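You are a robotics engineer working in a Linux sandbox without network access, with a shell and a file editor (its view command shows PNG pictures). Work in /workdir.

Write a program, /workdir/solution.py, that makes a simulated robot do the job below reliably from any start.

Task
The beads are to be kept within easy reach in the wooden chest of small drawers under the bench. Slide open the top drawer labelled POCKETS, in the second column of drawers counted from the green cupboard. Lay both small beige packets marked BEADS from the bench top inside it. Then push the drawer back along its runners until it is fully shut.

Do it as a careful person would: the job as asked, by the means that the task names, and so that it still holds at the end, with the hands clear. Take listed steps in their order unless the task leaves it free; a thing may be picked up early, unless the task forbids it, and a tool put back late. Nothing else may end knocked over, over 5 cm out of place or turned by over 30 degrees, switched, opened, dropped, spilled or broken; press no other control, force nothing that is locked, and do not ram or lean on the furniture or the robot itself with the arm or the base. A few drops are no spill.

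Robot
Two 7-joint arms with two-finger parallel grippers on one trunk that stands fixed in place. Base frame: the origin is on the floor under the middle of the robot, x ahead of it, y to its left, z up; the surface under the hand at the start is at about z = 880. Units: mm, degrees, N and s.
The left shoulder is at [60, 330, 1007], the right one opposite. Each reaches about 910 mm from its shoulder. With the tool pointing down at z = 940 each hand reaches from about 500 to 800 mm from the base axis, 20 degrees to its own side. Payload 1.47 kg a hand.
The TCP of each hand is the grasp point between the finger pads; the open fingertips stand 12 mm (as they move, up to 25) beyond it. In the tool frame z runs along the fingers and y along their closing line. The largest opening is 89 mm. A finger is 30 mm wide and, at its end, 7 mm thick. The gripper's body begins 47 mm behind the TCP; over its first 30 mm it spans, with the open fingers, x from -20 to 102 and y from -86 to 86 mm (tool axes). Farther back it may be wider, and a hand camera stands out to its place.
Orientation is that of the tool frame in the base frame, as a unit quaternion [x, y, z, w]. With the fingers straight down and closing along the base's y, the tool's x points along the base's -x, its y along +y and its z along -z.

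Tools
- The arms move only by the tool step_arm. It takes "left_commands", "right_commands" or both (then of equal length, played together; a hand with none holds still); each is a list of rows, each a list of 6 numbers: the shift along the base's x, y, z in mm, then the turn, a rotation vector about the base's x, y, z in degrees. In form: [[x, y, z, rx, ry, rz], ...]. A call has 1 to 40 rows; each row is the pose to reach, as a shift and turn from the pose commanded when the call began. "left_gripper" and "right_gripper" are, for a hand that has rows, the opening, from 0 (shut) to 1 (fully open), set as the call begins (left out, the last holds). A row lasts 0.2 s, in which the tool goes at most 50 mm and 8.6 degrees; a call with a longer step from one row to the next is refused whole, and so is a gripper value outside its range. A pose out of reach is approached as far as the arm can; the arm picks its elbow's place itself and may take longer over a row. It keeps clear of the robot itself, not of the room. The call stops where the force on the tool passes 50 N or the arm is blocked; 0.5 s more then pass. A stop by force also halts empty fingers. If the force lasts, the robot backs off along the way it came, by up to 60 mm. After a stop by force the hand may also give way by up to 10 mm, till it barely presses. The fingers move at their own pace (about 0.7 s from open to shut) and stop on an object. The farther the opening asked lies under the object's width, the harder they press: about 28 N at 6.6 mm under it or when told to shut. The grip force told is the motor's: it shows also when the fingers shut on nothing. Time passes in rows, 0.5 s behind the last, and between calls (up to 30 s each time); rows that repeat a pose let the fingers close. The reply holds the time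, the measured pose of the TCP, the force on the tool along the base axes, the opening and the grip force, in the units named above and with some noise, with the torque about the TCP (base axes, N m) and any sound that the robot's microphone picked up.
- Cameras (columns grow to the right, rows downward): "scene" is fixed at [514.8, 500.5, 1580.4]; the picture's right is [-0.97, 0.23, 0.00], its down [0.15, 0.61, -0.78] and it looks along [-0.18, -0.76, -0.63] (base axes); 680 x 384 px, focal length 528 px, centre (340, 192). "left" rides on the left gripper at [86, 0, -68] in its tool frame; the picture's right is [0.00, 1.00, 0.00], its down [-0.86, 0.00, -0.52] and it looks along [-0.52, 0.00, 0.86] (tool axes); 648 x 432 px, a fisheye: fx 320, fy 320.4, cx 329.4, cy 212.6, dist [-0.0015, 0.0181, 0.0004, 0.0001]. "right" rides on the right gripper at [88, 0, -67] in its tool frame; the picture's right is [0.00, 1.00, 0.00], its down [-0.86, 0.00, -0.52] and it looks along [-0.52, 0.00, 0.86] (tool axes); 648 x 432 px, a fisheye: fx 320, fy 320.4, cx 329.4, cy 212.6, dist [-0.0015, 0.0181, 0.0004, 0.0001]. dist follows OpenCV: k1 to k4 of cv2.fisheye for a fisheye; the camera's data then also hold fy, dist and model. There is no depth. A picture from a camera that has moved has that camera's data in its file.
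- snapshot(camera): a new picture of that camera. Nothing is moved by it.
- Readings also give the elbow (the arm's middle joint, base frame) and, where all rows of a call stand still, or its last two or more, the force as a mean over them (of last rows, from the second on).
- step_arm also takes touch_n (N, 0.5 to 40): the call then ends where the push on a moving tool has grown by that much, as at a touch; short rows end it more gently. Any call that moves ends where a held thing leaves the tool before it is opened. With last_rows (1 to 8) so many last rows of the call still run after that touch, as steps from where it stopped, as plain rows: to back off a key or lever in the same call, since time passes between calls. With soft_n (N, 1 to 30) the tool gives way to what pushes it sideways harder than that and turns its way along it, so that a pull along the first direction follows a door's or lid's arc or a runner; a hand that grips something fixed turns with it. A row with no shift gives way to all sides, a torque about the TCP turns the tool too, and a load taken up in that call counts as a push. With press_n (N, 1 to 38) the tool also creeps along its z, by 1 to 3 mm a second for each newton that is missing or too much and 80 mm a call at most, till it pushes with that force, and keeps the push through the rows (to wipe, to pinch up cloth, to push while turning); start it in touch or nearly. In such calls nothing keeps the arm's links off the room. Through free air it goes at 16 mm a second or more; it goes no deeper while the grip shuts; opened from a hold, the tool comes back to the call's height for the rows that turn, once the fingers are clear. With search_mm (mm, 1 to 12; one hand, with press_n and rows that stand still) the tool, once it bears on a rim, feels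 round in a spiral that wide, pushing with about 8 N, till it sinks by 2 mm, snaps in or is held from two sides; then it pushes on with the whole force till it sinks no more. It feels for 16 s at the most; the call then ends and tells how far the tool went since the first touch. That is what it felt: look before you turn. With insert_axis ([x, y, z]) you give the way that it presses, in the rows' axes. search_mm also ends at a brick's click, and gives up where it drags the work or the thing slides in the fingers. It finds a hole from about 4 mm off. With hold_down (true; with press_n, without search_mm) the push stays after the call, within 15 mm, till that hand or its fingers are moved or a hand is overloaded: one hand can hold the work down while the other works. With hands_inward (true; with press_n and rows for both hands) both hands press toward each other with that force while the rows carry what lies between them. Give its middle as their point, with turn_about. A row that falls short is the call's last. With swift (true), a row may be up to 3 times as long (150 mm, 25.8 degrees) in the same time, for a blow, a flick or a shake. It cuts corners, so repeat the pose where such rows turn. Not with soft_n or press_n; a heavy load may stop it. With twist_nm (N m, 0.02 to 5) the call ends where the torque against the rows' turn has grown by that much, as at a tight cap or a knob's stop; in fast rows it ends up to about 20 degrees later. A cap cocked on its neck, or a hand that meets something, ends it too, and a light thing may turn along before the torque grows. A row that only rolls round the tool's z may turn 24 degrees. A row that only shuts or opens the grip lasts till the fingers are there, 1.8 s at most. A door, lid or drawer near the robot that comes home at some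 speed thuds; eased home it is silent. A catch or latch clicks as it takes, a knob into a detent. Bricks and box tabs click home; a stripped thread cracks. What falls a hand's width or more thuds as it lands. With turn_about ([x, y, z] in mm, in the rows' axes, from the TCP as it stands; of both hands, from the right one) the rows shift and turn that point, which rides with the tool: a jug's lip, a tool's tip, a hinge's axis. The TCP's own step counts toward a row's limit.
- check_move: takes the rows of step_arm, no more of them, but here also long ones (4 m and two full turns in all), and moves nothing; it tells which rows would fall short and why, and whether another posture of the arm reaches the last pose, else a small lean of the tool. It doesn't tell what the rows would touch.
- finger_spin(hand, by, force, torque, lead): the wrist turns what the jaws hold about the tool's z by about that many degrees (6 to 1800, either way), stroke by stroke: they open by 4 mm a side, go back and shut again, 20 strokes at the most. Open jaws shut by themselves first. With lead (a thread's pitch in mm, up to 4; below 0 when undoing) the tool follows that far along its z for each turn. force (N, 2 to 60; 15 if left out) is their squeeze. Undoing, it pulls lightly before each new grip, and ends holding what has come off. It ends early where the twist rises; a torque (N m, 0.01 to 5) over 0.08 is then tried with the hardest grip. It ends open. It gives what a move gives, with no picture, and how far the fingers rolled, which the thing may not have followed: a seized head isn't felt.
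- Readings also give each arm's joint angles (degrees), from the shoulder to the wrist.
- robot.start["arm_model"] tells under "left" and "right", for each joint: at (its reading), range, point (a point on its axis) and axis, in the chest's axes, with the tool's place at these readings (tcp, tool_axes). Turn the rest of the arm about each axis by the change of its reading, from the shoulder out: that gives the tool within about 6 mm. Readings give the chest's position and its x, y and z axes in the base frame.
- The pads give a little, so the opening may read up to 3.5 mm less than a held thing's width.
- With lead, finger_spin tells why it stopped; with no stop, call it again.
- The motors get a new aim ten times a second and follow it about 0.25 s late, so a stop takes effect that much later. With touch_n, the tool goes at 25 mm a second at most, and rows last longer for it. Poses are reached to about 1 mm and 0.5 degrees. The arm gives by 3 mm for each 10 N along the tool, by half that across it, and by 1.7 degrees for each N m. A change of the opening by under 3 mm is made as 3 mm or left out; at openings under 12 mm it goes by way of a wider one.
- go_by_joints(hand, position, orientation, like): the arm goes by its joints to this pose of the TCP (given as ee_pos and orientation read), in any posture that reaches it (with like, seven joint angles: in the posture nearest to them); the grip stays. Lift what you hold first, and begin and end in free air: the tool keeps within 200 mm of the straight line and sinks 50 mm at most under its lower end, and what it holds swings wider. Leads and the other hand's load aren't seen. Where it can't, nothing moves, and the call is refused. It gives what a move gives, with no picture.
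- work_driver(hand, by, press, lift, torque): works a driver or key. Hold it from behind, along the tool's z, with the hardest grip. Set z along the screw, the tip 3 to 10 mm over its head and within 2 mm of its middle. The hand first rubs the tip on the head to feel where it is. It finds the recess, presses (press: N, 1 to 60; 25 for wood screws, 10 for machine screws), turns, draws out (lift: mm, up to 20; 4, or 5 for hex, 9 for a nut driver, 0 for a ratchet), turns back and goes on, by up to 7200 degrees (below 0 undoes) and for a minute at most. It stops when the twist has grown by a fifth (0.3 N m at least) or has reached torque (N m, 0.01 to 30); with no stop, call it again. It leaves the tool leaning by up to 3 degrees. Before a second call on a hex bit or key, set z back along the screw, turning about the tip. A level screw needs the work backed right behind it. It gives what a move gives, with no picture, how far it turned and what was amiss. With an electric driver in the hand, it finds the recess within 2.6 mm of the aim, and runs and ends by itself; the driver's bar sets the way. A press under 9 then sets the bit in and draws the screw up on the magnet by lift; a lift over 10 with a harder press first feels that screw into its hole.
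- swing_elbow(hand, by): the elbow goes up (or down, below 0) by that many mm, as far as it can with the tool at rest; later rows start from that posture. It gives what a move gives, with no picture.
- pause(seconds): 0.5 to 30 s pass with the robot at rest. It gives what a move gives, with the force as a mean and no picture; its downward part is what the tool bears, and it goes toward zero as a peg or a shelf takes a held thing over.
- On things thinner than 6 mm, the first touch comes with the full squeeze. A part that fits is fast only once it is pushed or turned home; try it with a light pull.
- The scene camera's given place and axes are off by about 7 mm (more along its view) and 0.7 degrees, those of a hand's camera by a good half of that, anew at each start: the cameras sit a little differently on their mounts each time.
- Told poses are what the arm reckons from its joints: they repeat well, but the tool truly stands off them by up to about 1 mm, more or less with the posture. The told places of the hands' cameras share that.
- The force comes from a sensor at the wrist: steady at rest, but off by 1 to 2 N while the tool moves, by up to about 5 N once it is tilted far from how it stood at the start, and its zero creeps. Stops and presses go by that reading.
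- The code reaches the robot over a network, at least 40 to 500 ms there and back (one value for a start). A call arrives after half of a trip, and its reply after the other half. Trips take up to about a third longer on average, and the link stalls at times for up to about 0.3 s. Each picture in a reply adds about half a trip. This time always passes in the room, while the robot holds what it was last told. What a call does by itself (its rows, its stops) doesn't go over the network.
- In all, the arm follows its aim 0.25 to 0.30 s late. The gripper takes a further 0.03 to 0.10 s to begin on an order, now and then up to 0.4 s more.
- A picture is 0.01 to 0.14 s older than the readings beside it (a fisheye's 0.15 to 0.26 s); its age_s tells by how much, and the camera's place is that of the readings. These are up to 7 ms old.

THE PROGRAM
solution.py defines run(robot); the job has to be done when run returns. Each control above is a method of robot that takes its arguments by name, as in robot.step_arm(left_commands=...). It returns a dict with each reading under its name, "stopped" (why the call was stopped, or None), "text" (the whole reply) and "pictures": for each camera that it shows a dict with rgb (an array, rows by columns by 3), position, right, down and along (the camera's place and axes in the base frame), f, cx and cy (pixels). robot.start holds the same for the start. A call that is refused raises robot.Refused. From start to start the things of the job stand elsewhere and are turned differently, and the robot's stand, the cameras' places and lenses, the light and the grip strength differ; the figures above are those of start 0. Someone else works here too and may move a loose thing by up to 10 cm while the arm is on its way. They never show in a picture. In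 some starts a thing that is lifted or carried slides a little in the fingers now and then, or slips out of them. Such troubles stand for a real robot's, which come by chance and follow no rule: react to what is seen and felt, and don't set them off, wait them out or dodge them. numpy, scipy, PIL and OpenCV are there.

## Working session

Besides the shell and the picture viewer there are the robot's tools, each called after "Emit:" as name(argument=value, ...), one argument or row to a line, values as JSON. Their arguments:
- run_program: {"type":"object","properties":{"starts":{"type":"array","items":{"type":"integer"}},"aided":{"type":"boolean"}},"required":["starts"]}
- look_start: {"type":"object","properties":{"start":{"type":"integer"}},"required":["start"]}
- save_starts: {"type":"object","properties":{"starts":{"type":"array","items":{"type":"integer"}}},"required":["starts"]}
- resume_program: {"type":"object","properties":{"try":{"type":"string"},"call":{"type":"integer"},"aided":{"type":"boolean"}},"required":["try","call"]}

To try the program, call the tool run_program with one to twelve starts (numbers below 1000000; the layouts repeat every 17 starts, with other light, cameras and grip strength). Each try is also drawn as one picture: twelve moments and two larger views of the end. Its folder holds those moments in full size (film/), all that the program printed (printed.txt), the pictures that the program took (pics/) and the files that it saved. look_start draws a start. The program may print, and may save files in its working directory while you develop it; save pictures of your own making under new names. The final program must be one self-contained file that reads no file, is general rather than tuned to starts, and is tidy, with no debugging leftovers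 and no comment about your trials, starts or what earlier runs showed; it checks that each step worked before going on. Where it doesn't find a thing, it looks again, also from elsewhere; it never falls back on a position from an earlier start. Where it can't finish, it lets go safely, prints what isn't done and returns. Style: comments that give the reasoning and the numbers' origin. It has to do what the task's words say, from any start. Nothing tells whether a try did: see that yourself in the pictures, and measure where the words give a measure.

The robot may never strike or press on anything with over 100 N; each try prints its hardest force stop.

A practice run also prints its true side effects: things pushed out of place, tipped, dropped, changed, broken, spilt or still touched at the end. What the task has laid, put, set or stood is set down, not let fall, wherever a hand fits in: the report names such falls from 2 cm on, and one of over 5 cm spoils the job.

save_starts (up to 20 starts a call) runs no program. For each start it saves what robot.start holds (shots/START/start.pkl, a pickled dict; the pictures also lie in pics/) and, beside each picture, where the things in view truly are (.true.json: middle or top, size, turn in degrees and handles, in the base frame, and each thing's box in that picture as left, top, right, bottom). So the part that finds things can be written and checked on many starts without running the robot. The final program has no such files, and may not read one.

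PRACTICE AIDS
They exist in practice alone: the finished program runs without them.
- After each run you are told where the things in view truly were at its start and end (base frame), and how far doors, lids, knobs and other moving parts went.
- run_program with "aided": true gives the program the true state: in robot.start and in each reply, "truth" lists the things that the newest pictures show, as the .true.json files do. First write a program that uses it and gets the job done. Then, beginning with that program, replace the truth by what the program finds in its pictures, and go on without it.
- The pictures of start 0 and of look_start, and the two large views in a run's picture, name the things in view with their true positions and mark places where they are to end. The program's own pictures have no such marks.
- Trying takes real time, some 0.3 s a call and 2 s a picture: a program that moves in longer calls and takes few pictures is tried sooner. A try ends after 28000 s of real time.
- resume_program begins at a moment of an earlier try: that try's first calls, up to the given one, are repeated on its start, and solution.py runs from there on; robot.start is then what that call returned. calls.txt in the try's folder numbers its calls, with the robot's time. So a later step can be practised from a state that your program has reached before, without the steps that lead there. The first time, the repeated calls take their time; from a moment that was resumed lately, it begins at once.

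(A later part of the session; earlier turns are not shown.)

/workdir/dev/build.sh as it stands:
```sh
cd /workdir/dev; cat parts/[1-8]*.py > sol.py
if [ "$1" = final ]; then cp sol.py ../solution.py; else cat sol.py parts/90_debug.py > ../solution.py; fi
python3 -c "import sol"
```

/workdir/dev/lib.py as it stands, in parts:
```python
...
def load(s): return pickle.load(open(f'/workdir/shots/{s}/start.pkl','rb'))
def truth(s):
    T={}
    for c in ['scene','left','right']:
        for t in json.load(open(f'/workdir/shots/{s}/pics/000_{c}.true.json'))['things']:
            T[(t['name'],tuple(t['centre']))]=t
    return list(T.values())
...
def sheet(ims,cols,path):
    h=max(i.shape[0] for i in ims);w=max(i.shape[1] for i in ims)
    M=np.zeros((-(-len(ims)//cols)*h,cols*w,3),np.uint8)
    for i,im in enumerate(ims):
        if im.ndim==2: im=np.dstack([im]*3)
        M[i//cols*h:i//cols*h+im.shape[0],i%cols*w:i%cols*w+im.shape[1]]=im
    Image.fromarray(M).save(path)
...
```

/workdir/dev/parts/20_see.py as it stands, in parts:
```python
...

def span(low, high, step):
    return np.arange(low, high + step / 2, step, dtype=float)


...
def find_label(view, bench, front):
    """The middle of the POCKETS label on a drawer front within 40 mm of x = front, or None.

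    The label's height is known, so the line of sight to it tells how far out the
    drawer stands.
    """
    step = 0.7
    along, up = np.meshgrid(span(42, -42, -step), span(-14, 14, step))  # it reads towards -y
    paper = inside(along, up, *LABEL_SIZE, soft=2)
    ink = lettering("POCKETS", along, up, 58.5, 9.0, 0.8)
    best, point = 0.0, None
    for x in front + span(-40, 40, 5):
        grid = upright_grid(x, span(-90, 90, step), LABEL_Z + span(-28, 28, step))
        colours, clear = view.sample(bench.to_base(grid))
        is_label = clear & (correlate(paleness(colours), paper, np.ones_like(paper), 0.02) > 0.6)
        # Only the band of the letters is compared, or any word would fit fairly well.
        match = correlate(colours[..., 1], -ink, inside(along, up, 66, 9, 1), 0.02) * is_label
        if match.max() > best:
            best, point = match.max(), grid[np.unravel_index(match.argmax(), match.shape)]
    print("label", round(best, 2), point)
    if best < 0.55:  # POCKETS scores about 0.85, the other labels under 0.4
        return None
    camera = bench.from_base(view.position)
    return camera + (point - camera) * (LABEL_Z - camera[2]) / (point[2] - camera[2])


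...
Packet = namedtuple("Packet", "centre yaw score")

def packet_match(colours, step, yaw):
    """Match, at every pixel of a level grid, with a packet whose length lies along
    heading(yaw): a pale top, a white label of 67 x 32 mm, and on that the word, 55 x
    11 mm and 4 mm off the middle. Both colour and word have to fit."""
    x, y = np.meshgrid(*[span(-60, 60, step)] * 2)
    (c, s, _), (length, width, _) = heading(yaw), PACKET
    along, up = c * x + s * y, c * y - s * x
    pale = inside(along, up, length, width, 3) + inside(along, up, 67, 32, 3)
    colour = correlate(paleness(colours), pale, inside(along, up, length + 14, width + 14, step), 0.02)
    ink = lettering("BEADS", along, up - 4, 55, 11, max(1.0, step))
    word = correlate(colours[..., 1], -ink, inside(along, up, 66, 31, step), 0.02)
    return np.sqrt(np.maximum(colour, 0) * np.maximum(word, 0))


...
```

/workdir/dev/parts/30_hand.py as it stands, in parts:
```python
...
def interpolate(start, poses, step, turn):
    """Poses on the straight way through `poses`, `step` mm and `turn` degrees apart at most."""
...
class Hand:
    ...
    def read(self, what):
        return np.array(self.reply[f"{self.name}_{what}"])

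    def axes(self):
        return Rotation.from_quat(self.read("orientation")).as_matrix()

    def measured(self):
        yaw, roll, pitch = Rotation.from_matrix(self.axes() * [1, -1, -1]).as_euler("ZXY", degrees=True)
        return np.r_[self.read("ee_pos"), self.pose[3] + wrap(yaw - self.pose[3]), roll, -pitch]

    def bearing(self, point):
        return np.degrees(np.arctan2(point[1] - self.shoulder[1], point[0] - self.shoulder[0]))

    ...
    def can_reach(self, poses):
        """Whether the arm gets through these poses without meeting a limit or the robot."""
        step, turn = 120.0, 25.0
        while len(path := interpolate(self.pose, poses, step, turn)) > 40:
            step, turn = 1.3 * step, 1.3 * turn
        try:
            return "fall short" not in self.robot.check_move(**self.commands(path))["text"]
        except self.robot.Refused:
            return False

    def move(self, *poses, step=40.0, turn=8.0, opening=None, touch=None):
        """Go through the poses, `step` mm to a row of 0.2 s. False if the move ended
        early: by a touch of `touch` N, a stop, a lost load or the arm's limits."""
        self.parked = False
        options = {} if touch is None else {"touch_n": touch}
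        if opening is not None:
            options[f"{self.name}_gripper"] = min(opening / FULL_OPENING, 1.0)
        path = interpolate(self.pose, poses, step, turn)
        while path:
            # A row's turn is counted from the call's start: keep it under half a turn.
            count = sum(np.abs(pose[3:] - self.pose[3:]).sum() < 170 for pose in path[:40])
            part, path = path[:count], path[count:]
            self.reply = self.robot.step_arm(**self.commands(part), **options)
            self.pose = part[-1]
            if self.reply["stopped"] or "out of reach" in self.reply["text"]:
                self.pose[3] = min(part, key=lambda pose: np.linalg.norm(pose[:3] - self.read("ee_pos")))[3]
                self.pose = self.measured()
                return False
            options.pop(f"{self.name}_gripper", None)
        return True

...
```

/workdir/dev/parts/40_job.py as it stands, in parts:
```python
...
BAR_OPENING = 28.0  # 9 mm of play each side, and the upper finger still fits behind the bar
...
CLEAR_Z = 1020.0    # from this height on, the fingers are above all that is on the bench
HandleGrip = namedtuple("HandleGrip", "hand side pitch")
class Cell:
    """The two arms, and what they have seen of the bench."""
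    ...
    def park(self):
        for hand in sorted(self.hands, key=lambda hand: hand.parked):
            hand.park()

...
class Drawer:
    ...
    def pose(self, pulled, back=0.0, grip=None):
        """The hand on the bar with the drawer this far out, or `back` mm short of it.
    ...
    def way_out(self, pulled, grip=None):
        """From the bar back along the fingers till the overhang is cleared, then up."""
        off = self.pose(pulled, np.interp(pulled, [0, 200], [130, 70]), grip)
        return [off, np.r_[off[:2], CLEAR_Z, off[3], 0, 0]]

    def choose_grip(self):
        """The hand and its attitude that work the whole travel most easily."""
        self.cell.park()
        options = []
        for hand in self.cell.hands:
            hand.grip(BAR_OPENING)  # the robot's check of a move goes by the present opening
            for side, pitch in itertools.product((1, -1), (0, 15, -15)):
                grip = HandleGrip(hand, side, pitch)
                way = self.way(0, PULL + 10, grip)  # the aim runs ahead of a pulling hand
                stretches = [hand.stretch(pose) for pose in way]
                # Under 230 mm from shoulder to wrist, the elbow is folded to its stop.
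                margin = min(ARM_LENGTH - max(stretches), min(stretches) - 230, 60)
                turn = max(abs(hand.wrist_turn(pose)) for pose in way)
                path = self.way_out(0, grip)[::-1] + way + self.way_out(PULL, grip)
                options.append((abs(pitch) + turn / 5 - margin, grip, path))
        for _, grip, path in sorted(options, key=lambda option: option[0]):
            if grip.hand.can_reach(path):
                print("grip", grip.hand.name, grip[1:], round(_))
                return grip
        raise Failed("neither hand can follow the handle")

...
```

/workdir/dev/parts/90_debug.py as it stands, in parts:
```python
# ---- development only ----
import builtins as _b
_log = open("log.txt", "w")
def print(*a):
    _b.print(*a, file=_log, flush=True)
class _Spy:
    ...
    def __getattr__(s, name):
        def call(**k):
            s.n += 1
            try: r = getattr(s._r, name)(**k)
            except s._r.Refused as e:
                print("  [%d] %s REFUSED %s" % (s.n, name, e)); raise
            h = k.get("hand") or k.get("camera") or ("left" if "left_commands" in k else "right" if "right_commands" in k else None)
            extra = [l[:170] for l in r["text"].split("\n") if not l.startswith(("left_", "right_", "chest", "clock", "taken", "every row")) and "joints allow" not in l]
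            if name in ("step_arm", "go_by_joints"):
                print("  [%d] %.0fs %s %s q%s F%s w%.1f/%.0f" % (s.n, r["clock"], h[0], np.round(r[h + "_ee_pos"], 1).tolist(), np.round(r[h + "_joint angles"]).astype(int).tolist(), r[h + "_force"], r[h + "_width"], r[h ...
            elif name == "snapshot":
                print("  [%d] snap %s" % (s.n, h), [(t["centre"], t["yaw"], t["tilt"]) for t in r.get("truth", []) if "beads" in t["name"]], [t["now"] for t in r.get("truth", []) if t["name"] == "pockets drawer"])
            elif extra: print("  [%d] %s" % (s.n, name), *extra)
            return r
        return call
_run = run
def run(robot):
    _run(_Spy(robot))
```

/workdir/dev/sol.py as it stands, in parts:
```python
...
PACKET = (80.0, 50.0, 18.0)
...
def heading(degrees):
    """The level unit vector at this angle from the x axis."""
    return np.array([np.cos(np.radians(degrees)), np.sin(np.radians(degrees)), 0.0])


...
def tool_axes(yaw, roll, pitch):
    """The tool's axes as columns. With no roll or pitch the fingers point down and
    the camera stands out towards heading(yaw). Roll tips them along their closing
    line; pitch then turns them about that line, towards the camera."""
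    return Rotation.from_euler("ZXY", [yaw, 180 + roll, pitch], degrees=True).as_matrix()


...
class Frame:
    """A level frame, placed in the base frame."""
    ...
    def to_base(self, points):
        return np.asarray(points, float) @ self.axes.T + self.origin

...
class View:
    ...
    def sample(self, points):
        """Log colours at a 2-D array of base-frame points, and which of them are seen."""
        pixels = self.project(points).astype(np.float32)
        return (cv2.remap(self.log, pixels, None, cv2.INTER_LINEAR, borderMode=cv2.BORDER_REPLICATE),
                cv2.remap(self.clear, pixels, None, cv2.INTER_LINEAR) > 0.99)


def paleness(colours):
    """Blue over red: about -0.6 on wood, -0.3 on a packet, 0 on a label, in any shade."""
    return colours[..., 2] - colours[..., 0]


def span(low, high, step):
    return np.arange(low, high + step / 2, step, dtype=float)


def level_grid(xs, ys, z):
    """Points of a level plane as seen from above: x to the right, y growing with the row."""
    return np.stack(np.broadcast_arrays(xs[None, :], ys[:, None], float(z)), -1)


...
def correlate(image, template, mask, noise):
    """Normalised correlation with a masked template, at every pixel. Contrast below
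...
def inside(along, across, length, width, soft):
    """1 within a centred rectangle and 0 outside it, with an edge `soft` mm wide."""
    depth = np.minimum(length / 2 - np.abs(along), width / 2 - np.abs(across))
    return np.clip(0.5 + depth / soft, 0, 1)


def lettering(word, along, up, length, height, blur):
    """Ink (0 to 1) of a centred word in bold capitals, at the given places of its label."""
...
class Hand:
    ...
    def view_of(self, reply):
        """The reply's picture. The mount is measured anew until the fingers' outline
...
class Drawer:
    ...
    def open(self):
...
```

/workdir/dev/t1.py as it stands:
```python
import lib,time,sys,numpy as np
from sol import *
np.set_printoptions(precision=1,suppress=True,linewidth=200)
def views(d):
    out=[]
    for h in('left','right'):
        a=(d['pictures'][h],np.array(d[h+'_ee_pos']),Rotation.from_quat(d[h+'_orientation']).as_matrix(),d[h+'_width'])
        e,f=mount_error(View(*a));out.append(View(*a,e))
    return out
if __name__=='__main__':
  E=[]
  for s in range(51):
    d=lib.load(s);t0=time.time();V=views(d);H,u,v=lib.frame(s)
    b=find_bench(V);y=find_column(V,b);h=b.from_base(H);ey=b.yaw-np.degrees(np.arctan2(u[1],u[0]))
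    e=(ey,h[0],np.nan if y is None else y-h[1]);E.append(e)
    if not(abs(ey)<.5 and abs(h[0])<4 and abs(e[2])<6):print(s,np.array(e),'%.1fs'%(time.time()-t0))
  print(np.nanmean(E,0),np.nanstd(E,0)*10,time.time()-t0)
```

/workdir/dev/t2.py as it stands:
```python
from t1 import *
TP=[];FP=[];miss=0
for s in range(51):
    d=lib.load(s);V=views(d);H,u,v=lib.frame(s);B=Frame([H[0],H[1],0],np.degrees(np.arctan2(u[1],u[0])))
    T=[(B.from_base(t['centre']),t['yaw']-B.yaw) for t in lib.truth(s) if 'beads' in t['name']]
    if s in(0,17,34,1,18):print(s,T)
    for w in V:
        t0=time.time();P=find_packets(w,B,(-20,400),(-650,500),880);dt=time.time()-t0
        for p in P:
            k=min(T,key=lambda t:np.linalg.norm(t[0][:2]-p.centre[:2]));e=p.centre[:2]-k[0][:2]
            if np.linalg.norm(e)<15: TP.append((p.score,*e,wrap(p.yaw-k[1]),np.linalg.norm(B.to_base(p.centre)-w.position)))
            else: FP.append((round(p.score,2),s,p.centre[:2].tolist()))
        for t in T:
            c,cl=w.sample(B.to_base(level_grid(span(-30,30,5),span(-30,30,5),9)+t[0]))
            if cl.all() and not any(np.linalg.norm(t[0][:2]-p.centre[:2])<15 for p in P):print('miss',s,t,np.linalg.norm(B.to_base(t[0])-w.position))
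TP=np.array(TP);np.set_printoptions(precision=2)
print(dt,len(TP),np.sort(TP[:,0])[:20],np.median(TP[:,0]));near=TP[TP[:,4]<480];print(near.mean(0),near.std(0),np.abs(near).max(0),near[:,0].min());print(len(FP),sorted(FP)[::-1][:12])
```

```bash
cd /workdir/runs; cut -c1-330 010_start2/log.txt | sed 's/np.float64//g'; echo; sed 's/np.float64//g' 010_start15/log.txt | cut -c1-260 | head -110
```

```text
  [2] 4s l [250.1, 658.8, 1060.5] q[-58, -19, -2, 121, -1, 79, 91] F[0.1, 0.0, 0.0] w88.9/0
  [3] 6s l [250.0, 658.8, 1060.5] q[-58, -19, -2, 121, -1, 79, 91] F[0.1, -0.2, 0.0] w88.9/0
  [5] 11s r [249.7, -659.5, 1060.4] q[-13, -26, -38, 120, -16, 80, -75] F[0.2, 0.0, 0.0] w88.9/0
  [6] 13s r [249.7, -658.7, 1059.4] q[-49, -20, -9, 121, -3, 78, -87] F[-0.6, 0.0, -0.1] w88.9/0
  [7] 15s l [250.5, 659.2, 1060.0] q[-58, -19, -2, 121, -1, 78, 91] F[0.1, 0.0, 0.0] w28.1/0
  [8] 17s r [249.7, -658.7, 1059.8] q[-49, -20, -9, 121, -3, 78, -87] F[-0.3, 0.2, 0.1] w28.1/0
grip right (1, 0) -51
  [11] 18s l [250.5, 659.2, 1060.0] q[-58, -19, -2, 121, -1, 78, 91] F[0.3, 0.0, 0.0] w28.1/0
  [12] 19s l [250.5, 659.2, 1060.0] q[-58, -19, -2, 121, -1, 78, 91] F[0.2, 0.1, -0.1] w28.1/0
  [13] 26s r [438.0, 163.2, 812.5] q[47, 38, 24, 108, -97, 63, 46] F[-1.7, -0.3, 1.3] w28.1/0
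  [15] snap right [([584.0, 237.0, 889.0], 31.0, 0), ([648.0, 83.0, 889.0], -14.0, 0)] [0.0]
label 0.89 [ 30.    5.2 775.8]
label at [ 28.04809843   5.9348006  776.5       ]
  [16] 33s r [539.9, 169.0, 755.4] q[43, 53, 18, 91, -105, 56, 44] F[-1.9, -0.3, 1.6] w28.1/0
  [17] 39s r [558.3, 169.0, 743.7] q[43, 56, 17, 88, -106, 55, 43] F[-2.1, -0.1, 1.4] w28.1/0 stopped in row 25 (right hand): the force on the tool changed by as much as was asked; the commanded pose now lies on the row's line, as far along as the tool got
front felt 0.3209269446368346
take bar None 0.0
  [18] 40s r [550.9, 170.1, 748.2] q[43, 55, 17, 89, -106, 55, 43] F[-1.8, -0.1, 1.3] w28.1/0
  [19] 42s r [551.2, 169.9, 747.9] q[43, 55, 17, 89, -106, 55, 43] F[-2.0, -0.6, 1.2] w9.6/23
  [20] 47s r [285.7, 169.8, 753.5] q[45, 39, 35, 113, -78, 56, 41] F[5.9, 4.0, 0.6] w9.9/23
pulled 268.2998846096332
  [21] 48s r [285.7, 169.8, 753.6] q[45, 39, 35, 113, -78, 56, 41] F[-1.2, -0.5, 0.5] w9.6/23
  [22] 50s r [285.7, 169.8, 753.6] q[45, 39, 35, 113, -78, 56, 41] F[-1.1, -0.3, 0.8] w27.6/0
  [23] 52s r [245.6, 167.7, 809.0] q[44, 30, 40, 117, -69, 58, 38] F[-1.4, -0.3, 0.8] w27.6/0
  [24] 53s r [245.5, 168.4, 848.2] q[38, 25, 45, 116, -58, 56, 27] F[-1.2, -0.1, 0.6] w27.6/0 right hand out of reach, approached as far as the arm can: row 2 (row 2: the arm would meet the other arm; short by 31.0 mm and 5.0 degrees)

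  [2] 6s l [249.2, 659.6, 1060.0] q[22, -48, -55, 118, -38, 93, -54] F[0.1, -0.4, 0.0] w88.8/0
  [3] 8s l [249.9, 659.7, 1059.9] q[-49, -20, -9, 121, -3, 78, -87] F[-0.1, 0.2, 0.4] w88.8/0
  [5] 13s r [248.9, -659.4, 1060.0] q[2, -32, -48, 120, -23, 84, -68] F[-0.3, 0.4, 0.1] w88.8/0
  [6] 15s r [250.2, -658.8, 1060.3] q[-49, -20, -9, 121, -3, 78, -87] F[-0.3, 0.0, 0.0] w88.8/0
  [7] 17s l [249.9, 659.5, 1060.1] q[-49, -20, -9, 121, -3, 78, -87] F[0.1, -0.1, -0.1] w28.1/0
  [8] 18s r [249.5, -658.9, 1060.5] q[-49, -20, -10, 121, -3, 78, -87] F[-0.3, 0.1, -0.1] w28.1/0
grip right (1, 0) -51
  [11] 20s l [249.9, 659.5, 1060.1] q[-49, -20, -9, 121, -3, 78, -87] F[0.1, -0.1, -0.1] w28.1/0
  [12] 21s l [249.9, 659.5, 1060.1] q[-49, -20, -9, 121, -3, 78, -87] F[0.2, -0.1, -0.1] w28.1/0
  [13] 28s r [389.7, 116.2, 813.7] q[56, 29, 15, 121, -94, 61, 53] F[0.5, -0.2, 0.7] w28.1/0
  [15] snap right [([572.0, -16.0, 889.0], -150.0, 0), ([682.0, -184.0, 889.0], -108.0, 0)] [0.0]
label 0.85 [ 3.500e+01 -4.000e-01  7.751e+02]
label at [ 30.83104858   1.19337465 776.5       ]
  [16] 36s r [489.3, 118.2, 754.4] q[51, 42, 9, 108, -104, 54, 54] F[0.3, -0.1, 0.7] w28.1/0
  [17] 42s r [508.5, 118.6, 743.6] q[50, 45, 9, 105, -106, 52, 54] F[0.2, 0.2, 0.7] w27.6/0 stopped in row 26 (right hand): the force on the tool changed by as much as was asked; the commanded pose now lies on the row's line, as far along as the tool got
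front felt 0.24931553506247184
take bar None 0.0
  [18] 43s r [501.3, 117.6, 748.1] q[50, 44, 9, 106, -105, 53, 54] F[0.4, -0.2, 0.9] w27.6/0
  [19] 45s r [501.5, 117.6, 747.7] q[50, 44, 9, 106, -105, 53, 54] F[0.9, -0.3, 1.8] w9.6/27
  [20] 50s r [234.5, 117.9, 753.0] q[54, 28, 27, 126, -72, 50, 47] F[7.3, -2.0, 5.9] w10.1/27
pulled 269.6625286687613
  [21] 51s r [234.5, 117.9, 753.0] q[54, 28, 27, 126, -72, 50, 47] F[1.7, -0.3, 1.3] w9.6/26
  [22] 52s r [234.5, 117.9, 753.0] q[54, 28, 27, 126, -72, 50, 47] F[0.5, 0.1, 0.6] w28.3/0
  [23] 54s r [194.2, 118.5, 808.9] q[54, 19, 33, 128, -62, 53, 42] F[0.5, -0.1, 0.6] w28.3/0
  [24] 56s r [194.8, 118.7, 1020.2] q[39, -2, 34, 110, 2, 71, -18] F[-0.1, 0.2, 0.1] w28.3/0
  [26] 61s r [249.6, -659.3, 1059.7] q[-4, -29, -44, 120, -20, 82, 2] F[0.0, 0.1, 0.2] w28.3/0
  [27] 63s r [250.1, -658.9, 1059.5] q[-58, -19, -2, 121, -1, 78, -16] F[0.1, -0.1, -0.3] w28.3/0
packets [([61.0, -134.0], 210, np.float32(0.88)), ([170.0, -302.0], 253, np.float32(0.88))]
packets [([172.0, -305.0], 252, np.float32(0.9)), ([61.0, -136.0], 210, np.float32(0.88))]
plan 0 [ 172. -305.] right ((71.99999999999997), 0, 0, -50.0)
  [29] 71s r [681.0, -187.3, 1006.2] q[-6, 39, 33, 61, -20, 86, -49] F[-0.1, 0.0, 0.3] w66.5/0
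  [31] snap right [([572.0, -16.0, 889.0], -150.0, 0), ([682.0, -184.0, 889.0], -108.0, 0)] [269.1]
packets [([172.0, -302.0], 251, np.float32(0.85))]
  [32] 74s r [681.5, -183.9, 946.0] q[-7, 39, 32, 70, -20, 76, -47] F[-0.9, 0.2, 0.5] w66.5/0
  [34] snap right [([572.0, -16.0, 889.0], -150.0, 0), ([620.0, -144.0, 889.0], -110.0, 0)] [269.1]
packets [([109.0, -263.0], 250, np.float32(0.76))]
  [35] 78s r [681.8, -184.8, 1005.6] q[-5, 39, 32, 60, -20, 86, -48] F[-0.5, -0.1, -0.1] w66.5/0
plan 0 [ 109. -263.] right ((70.00000000000006), 0, 0, -50.0)
  [37] 80s r [619.4, -144.2, 1005.7] q[-8, 27, 35, 80, -15, 78, -43] F[0.1, -0.1, -0.2] w66.5/0
  [39] snap right [([572.0, -16.0, 889.0], -150.0, 0), ([620.0, -144.0, 889.0], -110.0, 0)] [269.1]
packets [([109.0, -262.0], 250, np.float32(0.86))]
  [40] 84s r [619.0, -143.8, 945.8] q[-8, 28, 34, 88, -16, 69, -42] F[-0.1, 0.4, -0.1] w66.5/0
  [42] snap right [([572.0, -16.0, 889.0], -150.0, 0), ([620.0, -144.0, 889.0], -110.0, 0)] [269.1]
packets [([109.0, -263.0], 250, np.float32(0.72))]
  [43] 86s r [618.9, -144.7, 937.3] q[-8, 28, 34, 89, -16, 68, -42] F[-0.2, -0.1, 0.0] w66.5/0
  [44] 90s r [618.9, -145.0, 905.6] q[-8, 30, 33, 92, -18, 64, -41] F[-0.5, 0.1, 0.3] w66.5/0
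  [45] 92s r [618.9, -144.9, 905.9] q[-8, 30, 33, 92, -18, 64, -41] F[-0.3, -0.1, 0.0] w49.2/16
  [46] 93s r [618.8, -144.4, 937.7] q[-10, 28, 36, 89, -17, 68, -41] F[-0.4, 0.0, -0.9] w49.2/17
  [47] 98s r [388.4, 68.6, 937.9] q[4, 16, 51, 109, -14, 62, -29] F[-0.1, -0.3, -0.2] w49.2/16
  [48] 106s r [388.9, 69.0, 744.8] q[16, 36, 36, 116, -33, 38, -16] F[-0.3, -0.2, -0.2] w49.2/17
  [49] 110s r [389.0, 68.9, 724.7] q[17, 38, 34, 116, -35, 36, -15] F[-0.1, -0.4, 0.0] w49.2/16 stopped in row 15 (right hand): the force on the tool changed by as much as was asked; the commanded pose now lies on the row's line, as far along as the tool got
  [50] 111s r [389.0, 68.9, 724.7] q[17, 38, 34, 116, -35, 36, -15] F[-0.2, -0.2, 0.2] w59.5/0
  [51] 114s r [388.4, 69.2, 937.5] q[6, 15, 49, 109, -13, 61, -30] F[-0.1, -0.2, -0.7] w59.5/0
  [52] 115s r [389.1, 68.8, 999.2] q[5, 12, 49, 102, -9, 71, -32] F[-0.3, 0.2, 0.2] w59.5/0
  [54] 120s r [363.0, 118.1, 1049.7] q[14, 4, 53, 105, -29, 64, 77] F[0.0, -0.2, 0.5] w88.8/0
  [56] snap right [([572.0, -16.0, 889.0], -150.0, 0), ([389.0, 70.0, 708.0], -90.0, 0)] [269.1]
in drawer [([-119.7, -48.0], 270, np.float32(0.8))]
  [58] 128s r [249.3, -657.8, 1059.7] q[-26, -22, -28, 121, -10, 79, 66] F[-0.5, 0.0, 0.2] w88.8/0
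  [59] 130s r [249.4, -658.5, 1060.6] q[-66, -19, 6, 121, 2, 78, 54] F[-0.2, -0.4, -0.4] w88.8/0
plan 0 [  61. -136.] left ((-149.99999999999997), 0, 0, 50.0)
  [61] 135s l [570.5, -18.3, 1005.3] q[11, 34, 36, 70, -20, 82, -105] F[-0.1, 0.2, -0.3] w66.0/0
  [63] snap left [([572.0, -16.0, 889.0], -150.0, 0), ([389.0, 70.0, 708.0], -90.0, 0)] [269.1]
packets [([61.0, -135.0], 211, np.float32(0.82))]
  [64] 139s l [571.0, -16.5, 946.1] q[9, 35, 36, 79, -20, 73, -103] F[0.1, 0.1, 0.0] w66.0/0
  [66] snap left [([572.0, -16.0, 889.0], -150.0, 0), ([389.0, 70.0, 708.0], -90.0, 0)] [269.1]
packets []
  [67] 142s l [569.8, -17.2, 1005.1] q[11, 34, 36, 70, -19, 82, -105] F[0.0, 0.1, -0.5] w66.0/0
  [69] 147s l [551.3, 112.2, 1048.2] q[0, -6, 26, 117, -7, 46, 23] F[0.3, -0.5, -0.1] w88.8/0
  [70] 148s l [550.3, 118.7, 1049.9] q[-1, -6, 27, 118, -11, 46, 32] F[0.7, 0.5, 0.1] w88.8/0
  [72] snap left [([572.0, -16.0, 889.0], -150.0, 0), ([389.0, 70.0, 708.0], -90.0, 0)] [269.1]
packets [([63.0, -135.0], 210, np.float32(0.88))]
plan 0 [  63. -135.] left ((-149.99999999999997), 0, 0, 50.0)
  [74] 156s l [571.4, -10.8, 1006.7] q[9, 34, 37, 70, -19, 83, -100] F[0.0, 0.3, -0.2] w66.0/0
  [75] 157s l [572.9, -16.6, 1005.5] q[10, 35, 37, 69, -20, 83, -105] F[0.0, -0.2, -0.6] w66.0/0
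  [77] snap left [([572.0, -16.0, 889.0], -150.0, 0), ([389.0, 70.0, 708.0], -90.0, 0)] [269.1]
packets [([62.0, -135.0], 210, np.float32(0.85))]
  [78] 160s l [571.8, -17.0, 946.3] q[8, 35, 37, 78, -21, 73, -104] F[-0.1, 0.1, 0.3] w66.0/0
  [80] snap left [([572.0, -16.0, 889.0], -150.0, 0), ([389.0, 70.0, 708.0], -90.0, 0)] [269.1]
packets []
  [81] 164s l [571.7, -16.4, 1005.4] q[10, 34, 37, 70, -20, 82, -105] F[-0.2, 0.2, -1.0] w66.0/0
  [83] 169s l [550.4, 112.2, 1048.5] q[-2, -6, 27, 117, -7, 46, 23] F[0.0, 0.2, -0.3] w88.8/0
  [84] 170s l [549.8, 118.3, 1050.1] q[-2, -6, 28, 118, -11, 46, 33] F[-0.5, -0.3, -0.6] w88.8/0
  [86] snap left [([572.0, -16.0, 889.0], -150.0, 0), ([389.0, 70.0, 708.0], -90.0, 0)] [269.1]
packets [([63.0, -135.0], 210, np.float32(0.88))]
plan 0 [  63. -135.] left ((-149.99999999999997), 0, 0, 50.0)
  [88] 178s l [571.6, -10.4, 1007.2] q[11, 33, 34, 70, -17, 82, -100] F[-0.4, 0.5, -0.1] w66.0/0
  [89] 179s l [573.0, -16.7, 1005.6] q[11, 34, 35, 70, -19, 82, -106] F[-0.3, 0.3, -0.3] w66.0/0
  [91] snap left [([572.0, -16.0, 889.0], -150.0, 0), ([389.0, 70.0, 708.0], -90.0, 0)] [269.1]
packets [([62.0, -134.0], 210, np.float32(0.86))]
  [92] 182s l [570.8, -15.8, 945.7] q[8, 35, 37, 79, -21, 73, -104] F[-0.2, 0.4, -0.1] w66.0/0
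  [94] snap left [([572.0, -16.0, 889.0], -150.0, 0), ([389.0, 70.0, 708.0], -90.0, 0)] [269.1]
packets []
  [95] 186s l [571.0, -15.7, 1005.7] q[10, 34, 37, 70, -20, 82, -105] F[-0.4, 0.4, -0.2] w66.0/0
  [97] 191s l [550.9, 112.3, 1048.4] q[-2, -6, 27, 118, -7, 45, 23] F[-0.3, -0.2, -0.1] w88.8/0
  [98] 192s l [549.6, 118.0, 1049.8] q[-2, -6, 28, 118, -11, 46, 32] F[0.0, 0.6, 0.1] w88.8/0
  [100] snap left [([572.0, -16.0, 889.0], -150.0, 0), ([389.0, 70.0, 708.0], -90.0, 0)] [269.1]
packets [([63.0, -135.0], 210, np.float32(0.88))]
plan 0 [  63. -135.] left ((-149.99999999999997), 0, 0, 50.0)
  [102] 200s l [571.3, -10.7, 1007.7] q[11, 33, 34, 70, -17, 82, -101] F[-0.2, 0.5, -0.4] w66.0/0
  [103] 201s l [572.5, -16.8, 1005.7] q[12, 34, 35, 69, -19, 83, -106] F[-0.1, 0.2, 0.1] w66.0/0
  [105] snap left [([572.0, -16.0, 889.0], -150.0, 0), ([389.0, 70.0, 708.0], -90.0, 0)] [269.1]
packets [([61.0, -135.0], 211, np.float32(0.82))]
  [106] 204s l [571.0, -16.2, 945.8] q[8, 35, 36, 79, -21, 73, -103] F[-0.5, 0.3, -0.2] w66.0/0
  [108] snap left [([572.0, -16.0, 889.0], -150.0, 0), ([389.0, 70.0, 708.0], -90.0, 0)] [269.1]
packets []
  [109] 207s l [570.6, -16.5, 1004.6] q[10, 34, 37, 70, -20, 82, -104] F[-0.2, 0.3, -0.4] w66.0/0
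  [111] 212s l [550.5, 111.5, 1047.9] q[-1, -6, 27, 118, -7, 45, 23] F[0.3, 0.1, -0.5] w88.8/0
  [112] 214s l [550.1, 118.4, 1049.8] q[-2, -6, 28, 118, -11, 46, 32] F[-0.5, 0.2, -0.1] w88.8/0
  [114] snap left [([572.0, -16.0, 889.0], -150.0, 0), ([389.0, 70.0, 708.0], -90.0, 0)] [269.1]
packets [([63.0, -135.0], 210, np.float32(0.87))]
```

```bash
cd /workdir/dev; python3 - <<'E'
import lib,numpy as np
from PIL import Image
import glob
fs=sorted(glob.glob('../runs/010_start15/pics/*.png'));print([f[-13:] for f in fs][:16])
lib.sheet([np.array(Image.open(f'../runs/010_start15/pics/{n}.png').convert('RGB')) for n in ('063_left','066_left','056_right','072_left')],2,'/tmp/a.png')
E
```

```text
['/000_left.png', '000_right.png', '000_scene.png', '019_right.png', '041_right.png', '044_right.png', '050_right.png', '054_right.png', '073_right.png', '/082_left.png', '/085_left.png', '/092_left.png', '/098_left.png', '/101_left.png', '/108_left.png', '/114_left.png']Traceback (most recent call last):
  File "<stdin>", line 5, in <module>
    fp = builtins.open(filename, "rb")
FileNotFoundError: [Errno 2] No such file or directory: '../runs/010_start15/pics/063_left.png'
```

View /tmp/a.png

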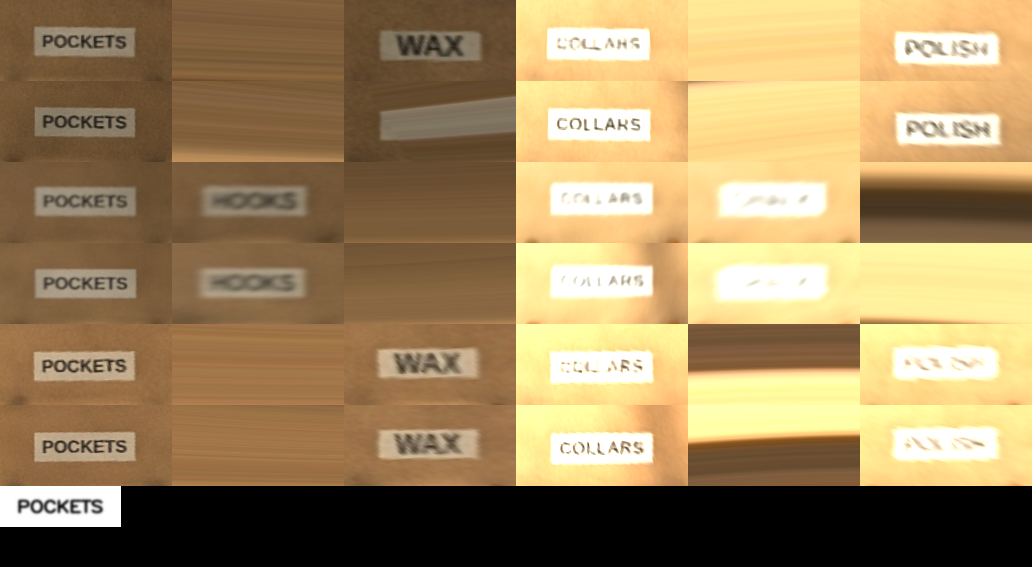

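```bash
cd /workdir/dev; python3 - <<'E'
import lib,numpy as np
from PIL import Image
lib.sheet([np.array(Image.open(f'../runs/010_start15/pics/{n}.png').convert('RGB')) for n in ('082_left','085_left','073_right','092_left')],2,'/tmp/a.png')
E
head -30 ../runs/010_start15/calls.txt | cut -c1-200
```

```text
1 1.2 s check_move
2 5.7 s step_arm
3 8.0 s go_by_joints
4 8.2 s check_move
5 12.7 s step_arm
6 14.7 s go_by_joints
7 16.6 s step_arm
8 18.3 s step_arm
9 18.5 s check_move
10 18.7 s check_move
11 19.6 s step_arm
12 20.6 s go_by_joints
13 27.8 s step_arm
14 28.9 s pause
15 29.1 s snapshot
16 35.7 s step_arm
17 41.5 s step_arm
18 42.9 s step_arm
19 44.6 s step_arm
20 49.5 s step_arm
21 50.7 s step_arm
22 52.2 s step_arm
23 53.9 s step_arm
24 56.0 s step_arm
25 56.2 s check_move
26 61.0 s step_arm
27 63.0 s go_by_joints
28 66.7 s check_move
29 70.8 s step_arm
30 72.0 s pause
```

View /tmp/a.png

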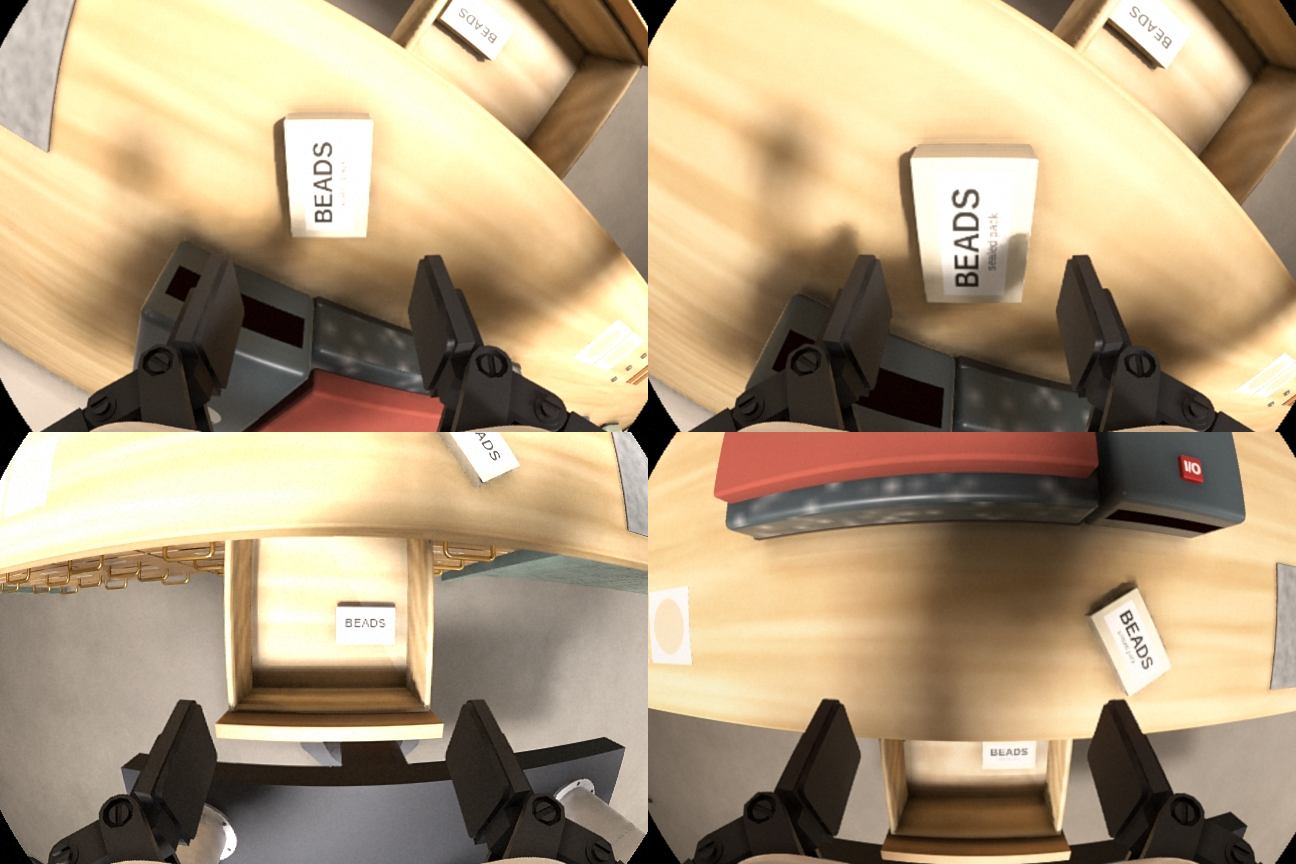

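```bash
cd /workdir/dev; cat > t7.py <<'E'
import lib,numpy as np,cv2
from sol import *
np.set_printoptions(precision=2,suppress=True,linewidth=200)
def parts(colours, step, yaw):
    x, y = np.meshgrid(*[span(-60, 60, step)] * 2)
    (c, s, _), (length, width, _) = heading(yaw), PACKET
    along, up = c * x + s * y, c * y - s * x
    pale = inside(along, up, length, width, 3) + inside(along, up, 67, 32, 3)
    colour = correlate(paleness(colours), pale, inside(along, up, length + 14, width + 14, step), 0.02)
    ink = lettering("BEADS", along, up - 4, 55, 11, max(1.0, step))
    word = correlate(colours[..., 1], -ink, inside(along, up, 66, 31, step), 0.02)
    return colour,word
B=Frame([510,119,0],0);ims=[]
for n,c,yaw,z in (('082_left',(62,-135),210,898),('085_left',(62,-135),210,898),('054_right',(110,-263),250,898),('073_right',(-121,-49),270,717)):
    V=lib.view_of(f'../runs/010_start15/pics/{n}.png',15,66)
    for st in (2,1):
        col,cl=V.sample(B.to_base(level_grid(span(-70,70,st)+c[0],span(-70,70,st)+c[1],z)))
        a,b=parts(col,st,yaw);m=a.shape[0]//2;w=slice(m-4,m+5);print(n,st,a[w,w].max(),b[w,w].max(),np.sqrt(np.maximum(a*b,0))[w,w].max(),cl[m,m])
    ims+=[cv2.resize(np.clip(np.exp(col[::-1])-8,0,255).astype(np.uint8),None,fx=2,fy=2),cv2.resize(np.clip((paleness(col[::-1])+.8)*280,0,255).astype(np.uint8),None,fx=2,fy=2)]
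lib.sheet(ims,4,'/tmp/a.png')
E
python3 t7.py
```

```text
082_left 2 0.8362805 0.6549959 0.73405945 True
082_left 1 0.842088 0.8153218 0.8237804 True
085_left 2 0.82474154 0.38661924 0.55141044 True
085_left 1 0.82594293 0.54797614 0.66190904 True
054_right 2 0.7941598 0.50197136 0.63013977 True
054_right 1 0.80661047 0.6468166 0.72230816 True
073_right 2 0.7920692 0.6449157 0.71471524 True
073_right 1 0.8039886 0.8349013 0.8192991 True
```

View /tmp/a.png

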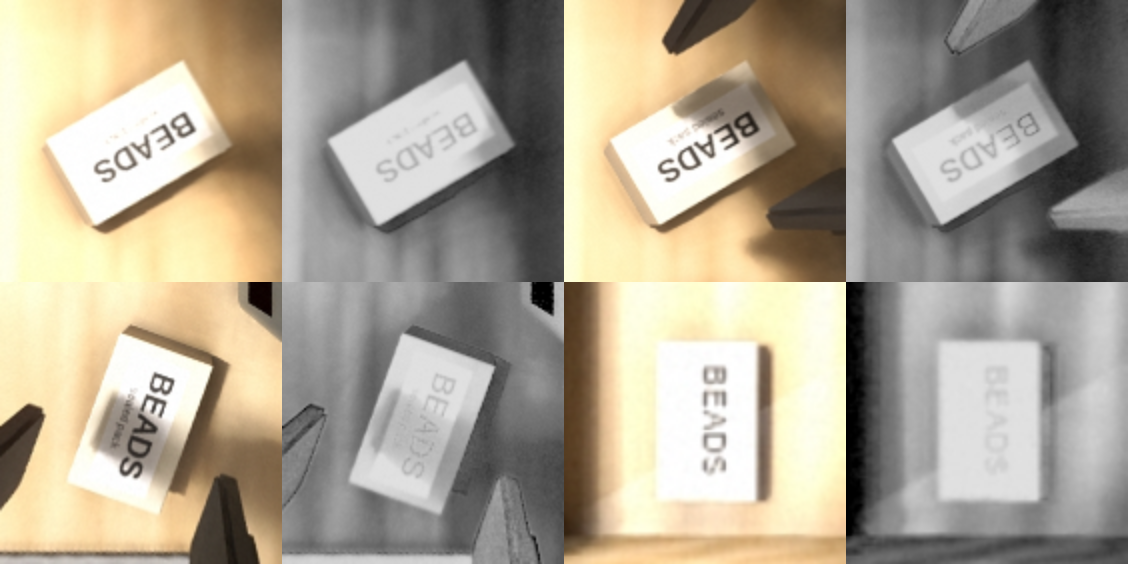

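```bash
cd /workdir/dev; cat > t7.py <<'E'
import lib,numpy as np,cv2,pickle,os
from sol import *
from t1 import views
np.set_printoptions(precision=2,suppress=True,linewidth=200)
if not os.path.exists('/tmp/crops.pkl'):
    C=[]
    B=Frame([510,119,0],0)
    for n,c,yaw,z in (('082_left',(62,-135),210,898),('085_left',(62,-135),210,898),('054_right',(110,-263),250,898),('073_right',(-121,-49),270,717),('101_left',(62,-135),210,898)):
        V=lib.view_of(f'../runs/010_start15/pics/{n}.png',15,66)
        C.append((V.sample(B.to_base(level_grid(span(-70,70,1)+c[0],span(-70,70,1)+c[1],z)))[0],yaw))
    for s in range(51):
        d=lib.load(s)
        for V in views(d):
            for t in lib.truth(s):
                if 'beads' in t['name']:
                    col,cl=V.sample(level_grid(span(-70,70,1),span(-70,70,1),9)+t['centre'])
                    if cl[35:-35,35:-35].all(): C.append((col,t['yaw']))
    pickle.dump(C,open('/tmp/crops.pkl','wb'))
C=pickle.load(open('/tmp/crops.pkl','rb'));print(len(C))
def word(col,step,yaw,k,blur,mw,mh,sq):
    g=col[...,1]
    if k: g=g-cv2.morphologyEx(g,cv2.MORPH_CLOSE,cv2.getStructuringElement(cv2.MORPH_ELLIPSE,(k,k)))
    if sq: g=np.exp(g)
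    g=cv2.GaussianBlur(g,(0,0),blur*step)[::step,::step]
    x, y = np.meshgrid(*[span(-40, 40, step)] * 2)
    c,s,_=heading(yaw);along, up = c * x + s * y, c * y - s * x
    ink = lettering("BEADS", along, up - 4, 55, 11, step*1.0)
    w=correlate(g, -ink, inside(along, up-(31-mh)/2*.7, mw, mh, step), 0.02);m=w.shape[0]//2;r=6//step
    return w[m-r:m+r+1,m-r:m+r+1].max()
for par in [(0,.05,66,31,0),(0,.7,66,31,0),(9,.7,66,31,0),(13,.7,66,31,0),(13,.7,66,31,1),(13,.7,64,21,0),(9,.7,64,21,1),(0,.7,64,21,0)]:
    for step in (2,1):
        S=np.array([word(c,step,y+(3 if step==2 else 0),*par) for c,y in C]);print(par,step,S[:5],np.percentile(S[5:],[0,5,50]))
E
python3 t7.py
```

```text
107
(0, 0.05, 66, 31, 0) 2 [0.63 0.38 0.49 0.63 0.38] [0.54 0.64 0.81]
(0, 0.05, 66, 31, 0) 1 [0.82 0.55 0.65 0.83 0.55] [0.56 0.65 0.86]
(0, 0.7, 66, 31, 0) 2 [0.9  0.42 0.57 0.84 0.43] [0.52 0.64 0.9 ]
(0, 0.7, 66, 31, 0) 1 [0.9  0.54 0.66 0.88 0.55] [0.54 0.67 0.87]
(9, 0.7, 66, 31, 0) 2 [0.91 0.9  0.88 0.83 0.89] [0.56 0.64 0.84]
(9, 0.7, 66, 31, 0) 1 [0.91 0.91 0.9  0.88 0.91] [0.46 0.61 0.82]
(13, 0.7, 66, 31, 0) 2 [0.91 0.9  0.87 0.84 0.89] [0.69 0.8  0.89]
(13, 0.7, 66, 31, 0) 1 [0.91 0.91 0.9  0.88 0.9 ] [0.53 0.74 0.86]
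(13, 0.7, 66, 31, 1) 2 [0.91 0.89 0.85 0.84 0.88] [0.68 0.8  0.89]
(13, 0.7, 66, 31, 1) 1 [0.91 0.91 0.89 0.89 0.91] [0.53 0.74 0.87]
(13, 0.7, 64, 21, 0) 2 [0.88 0.88 0.86 0.78 0.88] [0.62 0.76 0.86]
(13, 0.7, 64, 21, 0) 1 [0.89 0.91 0.9  0.86 0.9 ] [0.48 0.71 0.85]
(9, 0.7, 64, 21, 1) 2 [0.88 0.88 0.85 0.79 0.88] [0.51 0.64 0.82]
(9, 0.7, 64, 21, 1) 1 [0.9  0.92 0.91 0.87 0.91] [0.41 0.59 0.82]
(0, 0.7, 64, 21, 0) 2 [0.88 0.53 0.58 0.78 0.55] [0.54 0.66 0.88]
(0, 0.7, 64, 21, 0) 1 [0.89 0.65 0.7  0.86 0.66] [0.47 0.66 0.86]
```

```bash
cd /workdir/dev; python3 - <<'E'
p='parts/20_see.py';s=open(p).read()
s=s.replace('''def span(low''','''def inkiness(colours):
    """Darkness of marks up to 13 pixels wide: print stays, and the hand's shadow goes."""
    return cv2.morphologyEx(colours[..., 1], cv2.MORPH_BLACKHAT,
                            cv2.getStructuringElement(cv2.MORPH_ELLIPSE, (13, 13)))


def span(low''',1)
s=s.replace("correlate(colours[..., 1], -ink, inside(along, up, 66, 9, 1), 0.02)","correlate(inkiness(colours), ink, inside(along, up, 66, 9, 1), 0.02)")
a=s.index('def packet_match');
s=s[:a]+'''def packet_matches(colours, step, yaws):
    """Matches, at every step-th pixel of a level 1 mm grid, with a packet whose length
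    lies along each of the yaws: a pale top, a white label of 67 x 32 mm, and on that the
    word, 55 x 11 mm and 4 mm off the middle. Both colour and word have to fit."""
    pale, dark = (cv2.GaussianBlur(image, (0, 0), 0.7 * step)[::step, ::step]
                  for image in (paleness(colours), inkiness(colours)))
    x, y = np.meshgrid(*[span(-60, 60, step)] * 2)
    length, width, _ = PACKET
    matches = []
    for c, s, _ in map(heading, yaws):
        along, up = c * x + s * y, c * y - s * x
        top = inside(along, up, length, width, 3) + inside(along, up, 67, 32, 3)
        colour = correlate(pale, top, inside(along, up, length + 14, width + 14, step), 0.02)
        ink = lettering("BEADS", along, up - 4, 55, 11, step)
        word = correlate(dark, ink, inside(along, up, 66, 31, step), 0.02)
        matches.append(np.sqrt(np.maximum(colour, 0) * np.maximum(word, 0)))
    return np.array(matches)


def find_packets(view, bench, xs, ys, floor):
    """The packets that lie at height `floor` within the ranges xs and ys, best first."""
    grid = level_grid(span(xs[0] - 40, xs[1] + 40, 1), span(ys[0] - 40, ys[1] + 40, 1), floor + PACKET[2])
    colours, clear = view.sample(bench.to_base(grid))
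    yaws = span(0, 350, 10)
    matches = packet_matches(colours, 2, yaws)
    best = np.pad((matches.max(axis=0) * clear[::2, ::2])[20:-20, 20:-20], 20)
    packets = []
    for row, column in np.argwhere((best == maximum_filter(best, 21)) & (best > 0.55)):
        close = level_grid(span(-56, 56, 1), span(-56, 56, 1), 0) + grid[2 * row, 2 * column]
        near = yaws[matches[:, row, column].argmax()] + span(-8, 8, 1)
        fine = packet_matches(view.sample(bench.to_base(close))[0], 1, near)[:, 50:63, 50:63]
        turn, i, j = np.unravel_index(fine.argmax(), fine.shape)
        if fine.max() > 0.68:  # packets score about 0.85; felt, film and the press under 0.6
            packets.append(Packet(close[50 + i, 50 + j], near[turn], fine.max()))
    return sorted(packets, key=lambda packet: -packet.score)


'''
open(p,'w').write(s)

p='parts/30_hand.py';s=open(p).read()
s=s.replace('''        step, turn = 120.0, 25.0
        while len(path := interpolate(self.pose, poses, step, turn)) > 40:
            step, turn = 1.3 * step, 1.3 * turn
''','''        step, turn = 40.0, 8.0
        while len(path := interpolate(self.pose, poses, step, turn)) > 40:
            step, turn = 1.1 * step, 1.1 * turn
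''')
s=s.replace('''            self.pose = part[-1]
            if self.reply["stopped"] or "out of reach" in self.reply["text"]:
                self.pose[3] = min(part, key=lambda pose: np.linalg.norm(pose[:3] - self.read("ee_pos")))[3]
                self.pose = self.measured()
                return False
''','''            if self.reply["stopped"] or "out of reach" in self.reply["text"]:
                # The robot's aim then lies on the rows' line, as far along as the tool got.
                self.pose = min(interpolate(self.pose, part, 0.2, 0.2), key=self.distance)
                return False
            self.pose = part[-1]
''')
s=s.replace('''    def bearing(self, point):''','''    def distance(self, pose):
        """How far the hand is from a pose, with a turn counted at an arm of 100 mm."""
        return np.linalg.norm(pose[:3] - self.read("ee_pos")) + 100 * np.linalg.norm(
            tool_axes(*pose[3:]) - self.axes()) / np.sqrt(2)

    def bearing(self, point):''')
open(p,'w').write(s)

p='parts/40_job.py';s=open(p).read()
s=s.replace('''        """From the bar back along the fingers till the overhang is cleared, then up."""
        off = self.pose(pulled, np.interp(pulled, [0, 200], [130, 70]), grip)
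        return [off, np.r_[off[:2], CLEAR_Z, off[3], 0, 0]]
''','''        """From the bar back along the fingers till the overhang is cleared, then up and
        towards the hand's own side, away from the foot of the other arm."""
        off = self.pose(pulled, np.interp(pulled, [0, 200], [130, 60]), grip)
        aside = self.cell.bench.axes[:, 1] * 100 * np.sign((grip or self.grip).hand.shoulder[1])
        return [off, np.r_[(off[:3] + aside)[:2], CLEAR_Z, off[3], 0, 0]]
''')
s=s.replace('''        self.cell.park()
        options = []
        for hand in self.cell.hands:
            hand.grip(BAR_OPENING)  # the robot's check of a move goes by the present opening
''','''        for hand in self.cell.hands:
            hand.grip(BAR_OPENING)  # the robot's check of a move goes by the present opening
        self.cell.park()
        options = []
        for hand in self.cell.hands:
''')
s=s.replace('''            for side, pitch in itertools.product((1, -1), (0, 15, -15)):
                grip = HandleGrip(hand, side, pitch)
''','''            for side, pitch in itertools.product((1, -1), (0, 15, -15)):
                grip = HandleGrip(hand, side, pitch)
''')
open(p,'w').write(s)

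p='parts/90_debug.py';s=open(p).read()
s=s.replace('''    _b.print(*a, file=_log, flush=True)''','''    _b.print(_re.sub(r"(\\.\\d\\d)\\d+", r"\\1", _re.sub(r"np.float\\d\\d", "", " ".join(map(str, a)))), file=_log, flush=True)''').replace('import builtins as _b','import builtins as _b, re as _re, pickle as _pk\nnp.set_printoptions(precision=1, suppress=True)')
s=s.replace('''l[:170] for l''','''l.split("; the commanded pose")[0].replace("the force on the tool changed by as much as was asked", "TOUCH")[:170] for l''')
s=s.replace('''_run = run
''','''_look = Cell.look
def _saving_look(s, hand):
    v = _look(s, hand)
    _pk.dump(dict(picture=dict(v.picture), tcp=v.tcp, axes=v.axes, opening=float(hand.read("width")), error=hand.mount_error, bench=s.bench and (s.bench.origin, s.bench.yaw)), open("view%03d.pkl" % hand.robot.n, "wb"))
    return v
Cell.look = _saving_look
_run = run
''')
open(p,'w').write(s)
E
sh build.sh; sed -i 's/^    if s in(0,17.*$//' t2.py; python3 t2.py
```

```text
1.4684171676635742 159 [0.71 0.71 0.72 0.73 0.74 0.76 0.76 0.76 0.76 0.77 0.78 0.78 0.78 0.79 0.79 0.79 0.8  0.8  0.8  0.8 ] 0.8787238597869873
[  0.89  -0.63  -0.86   0.05 410.27] [ 0.03  2.12  1.38  0.63 54.24] [  0.94   6.     4.     1.   477.97] 0.7356806397438049
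0 []
```

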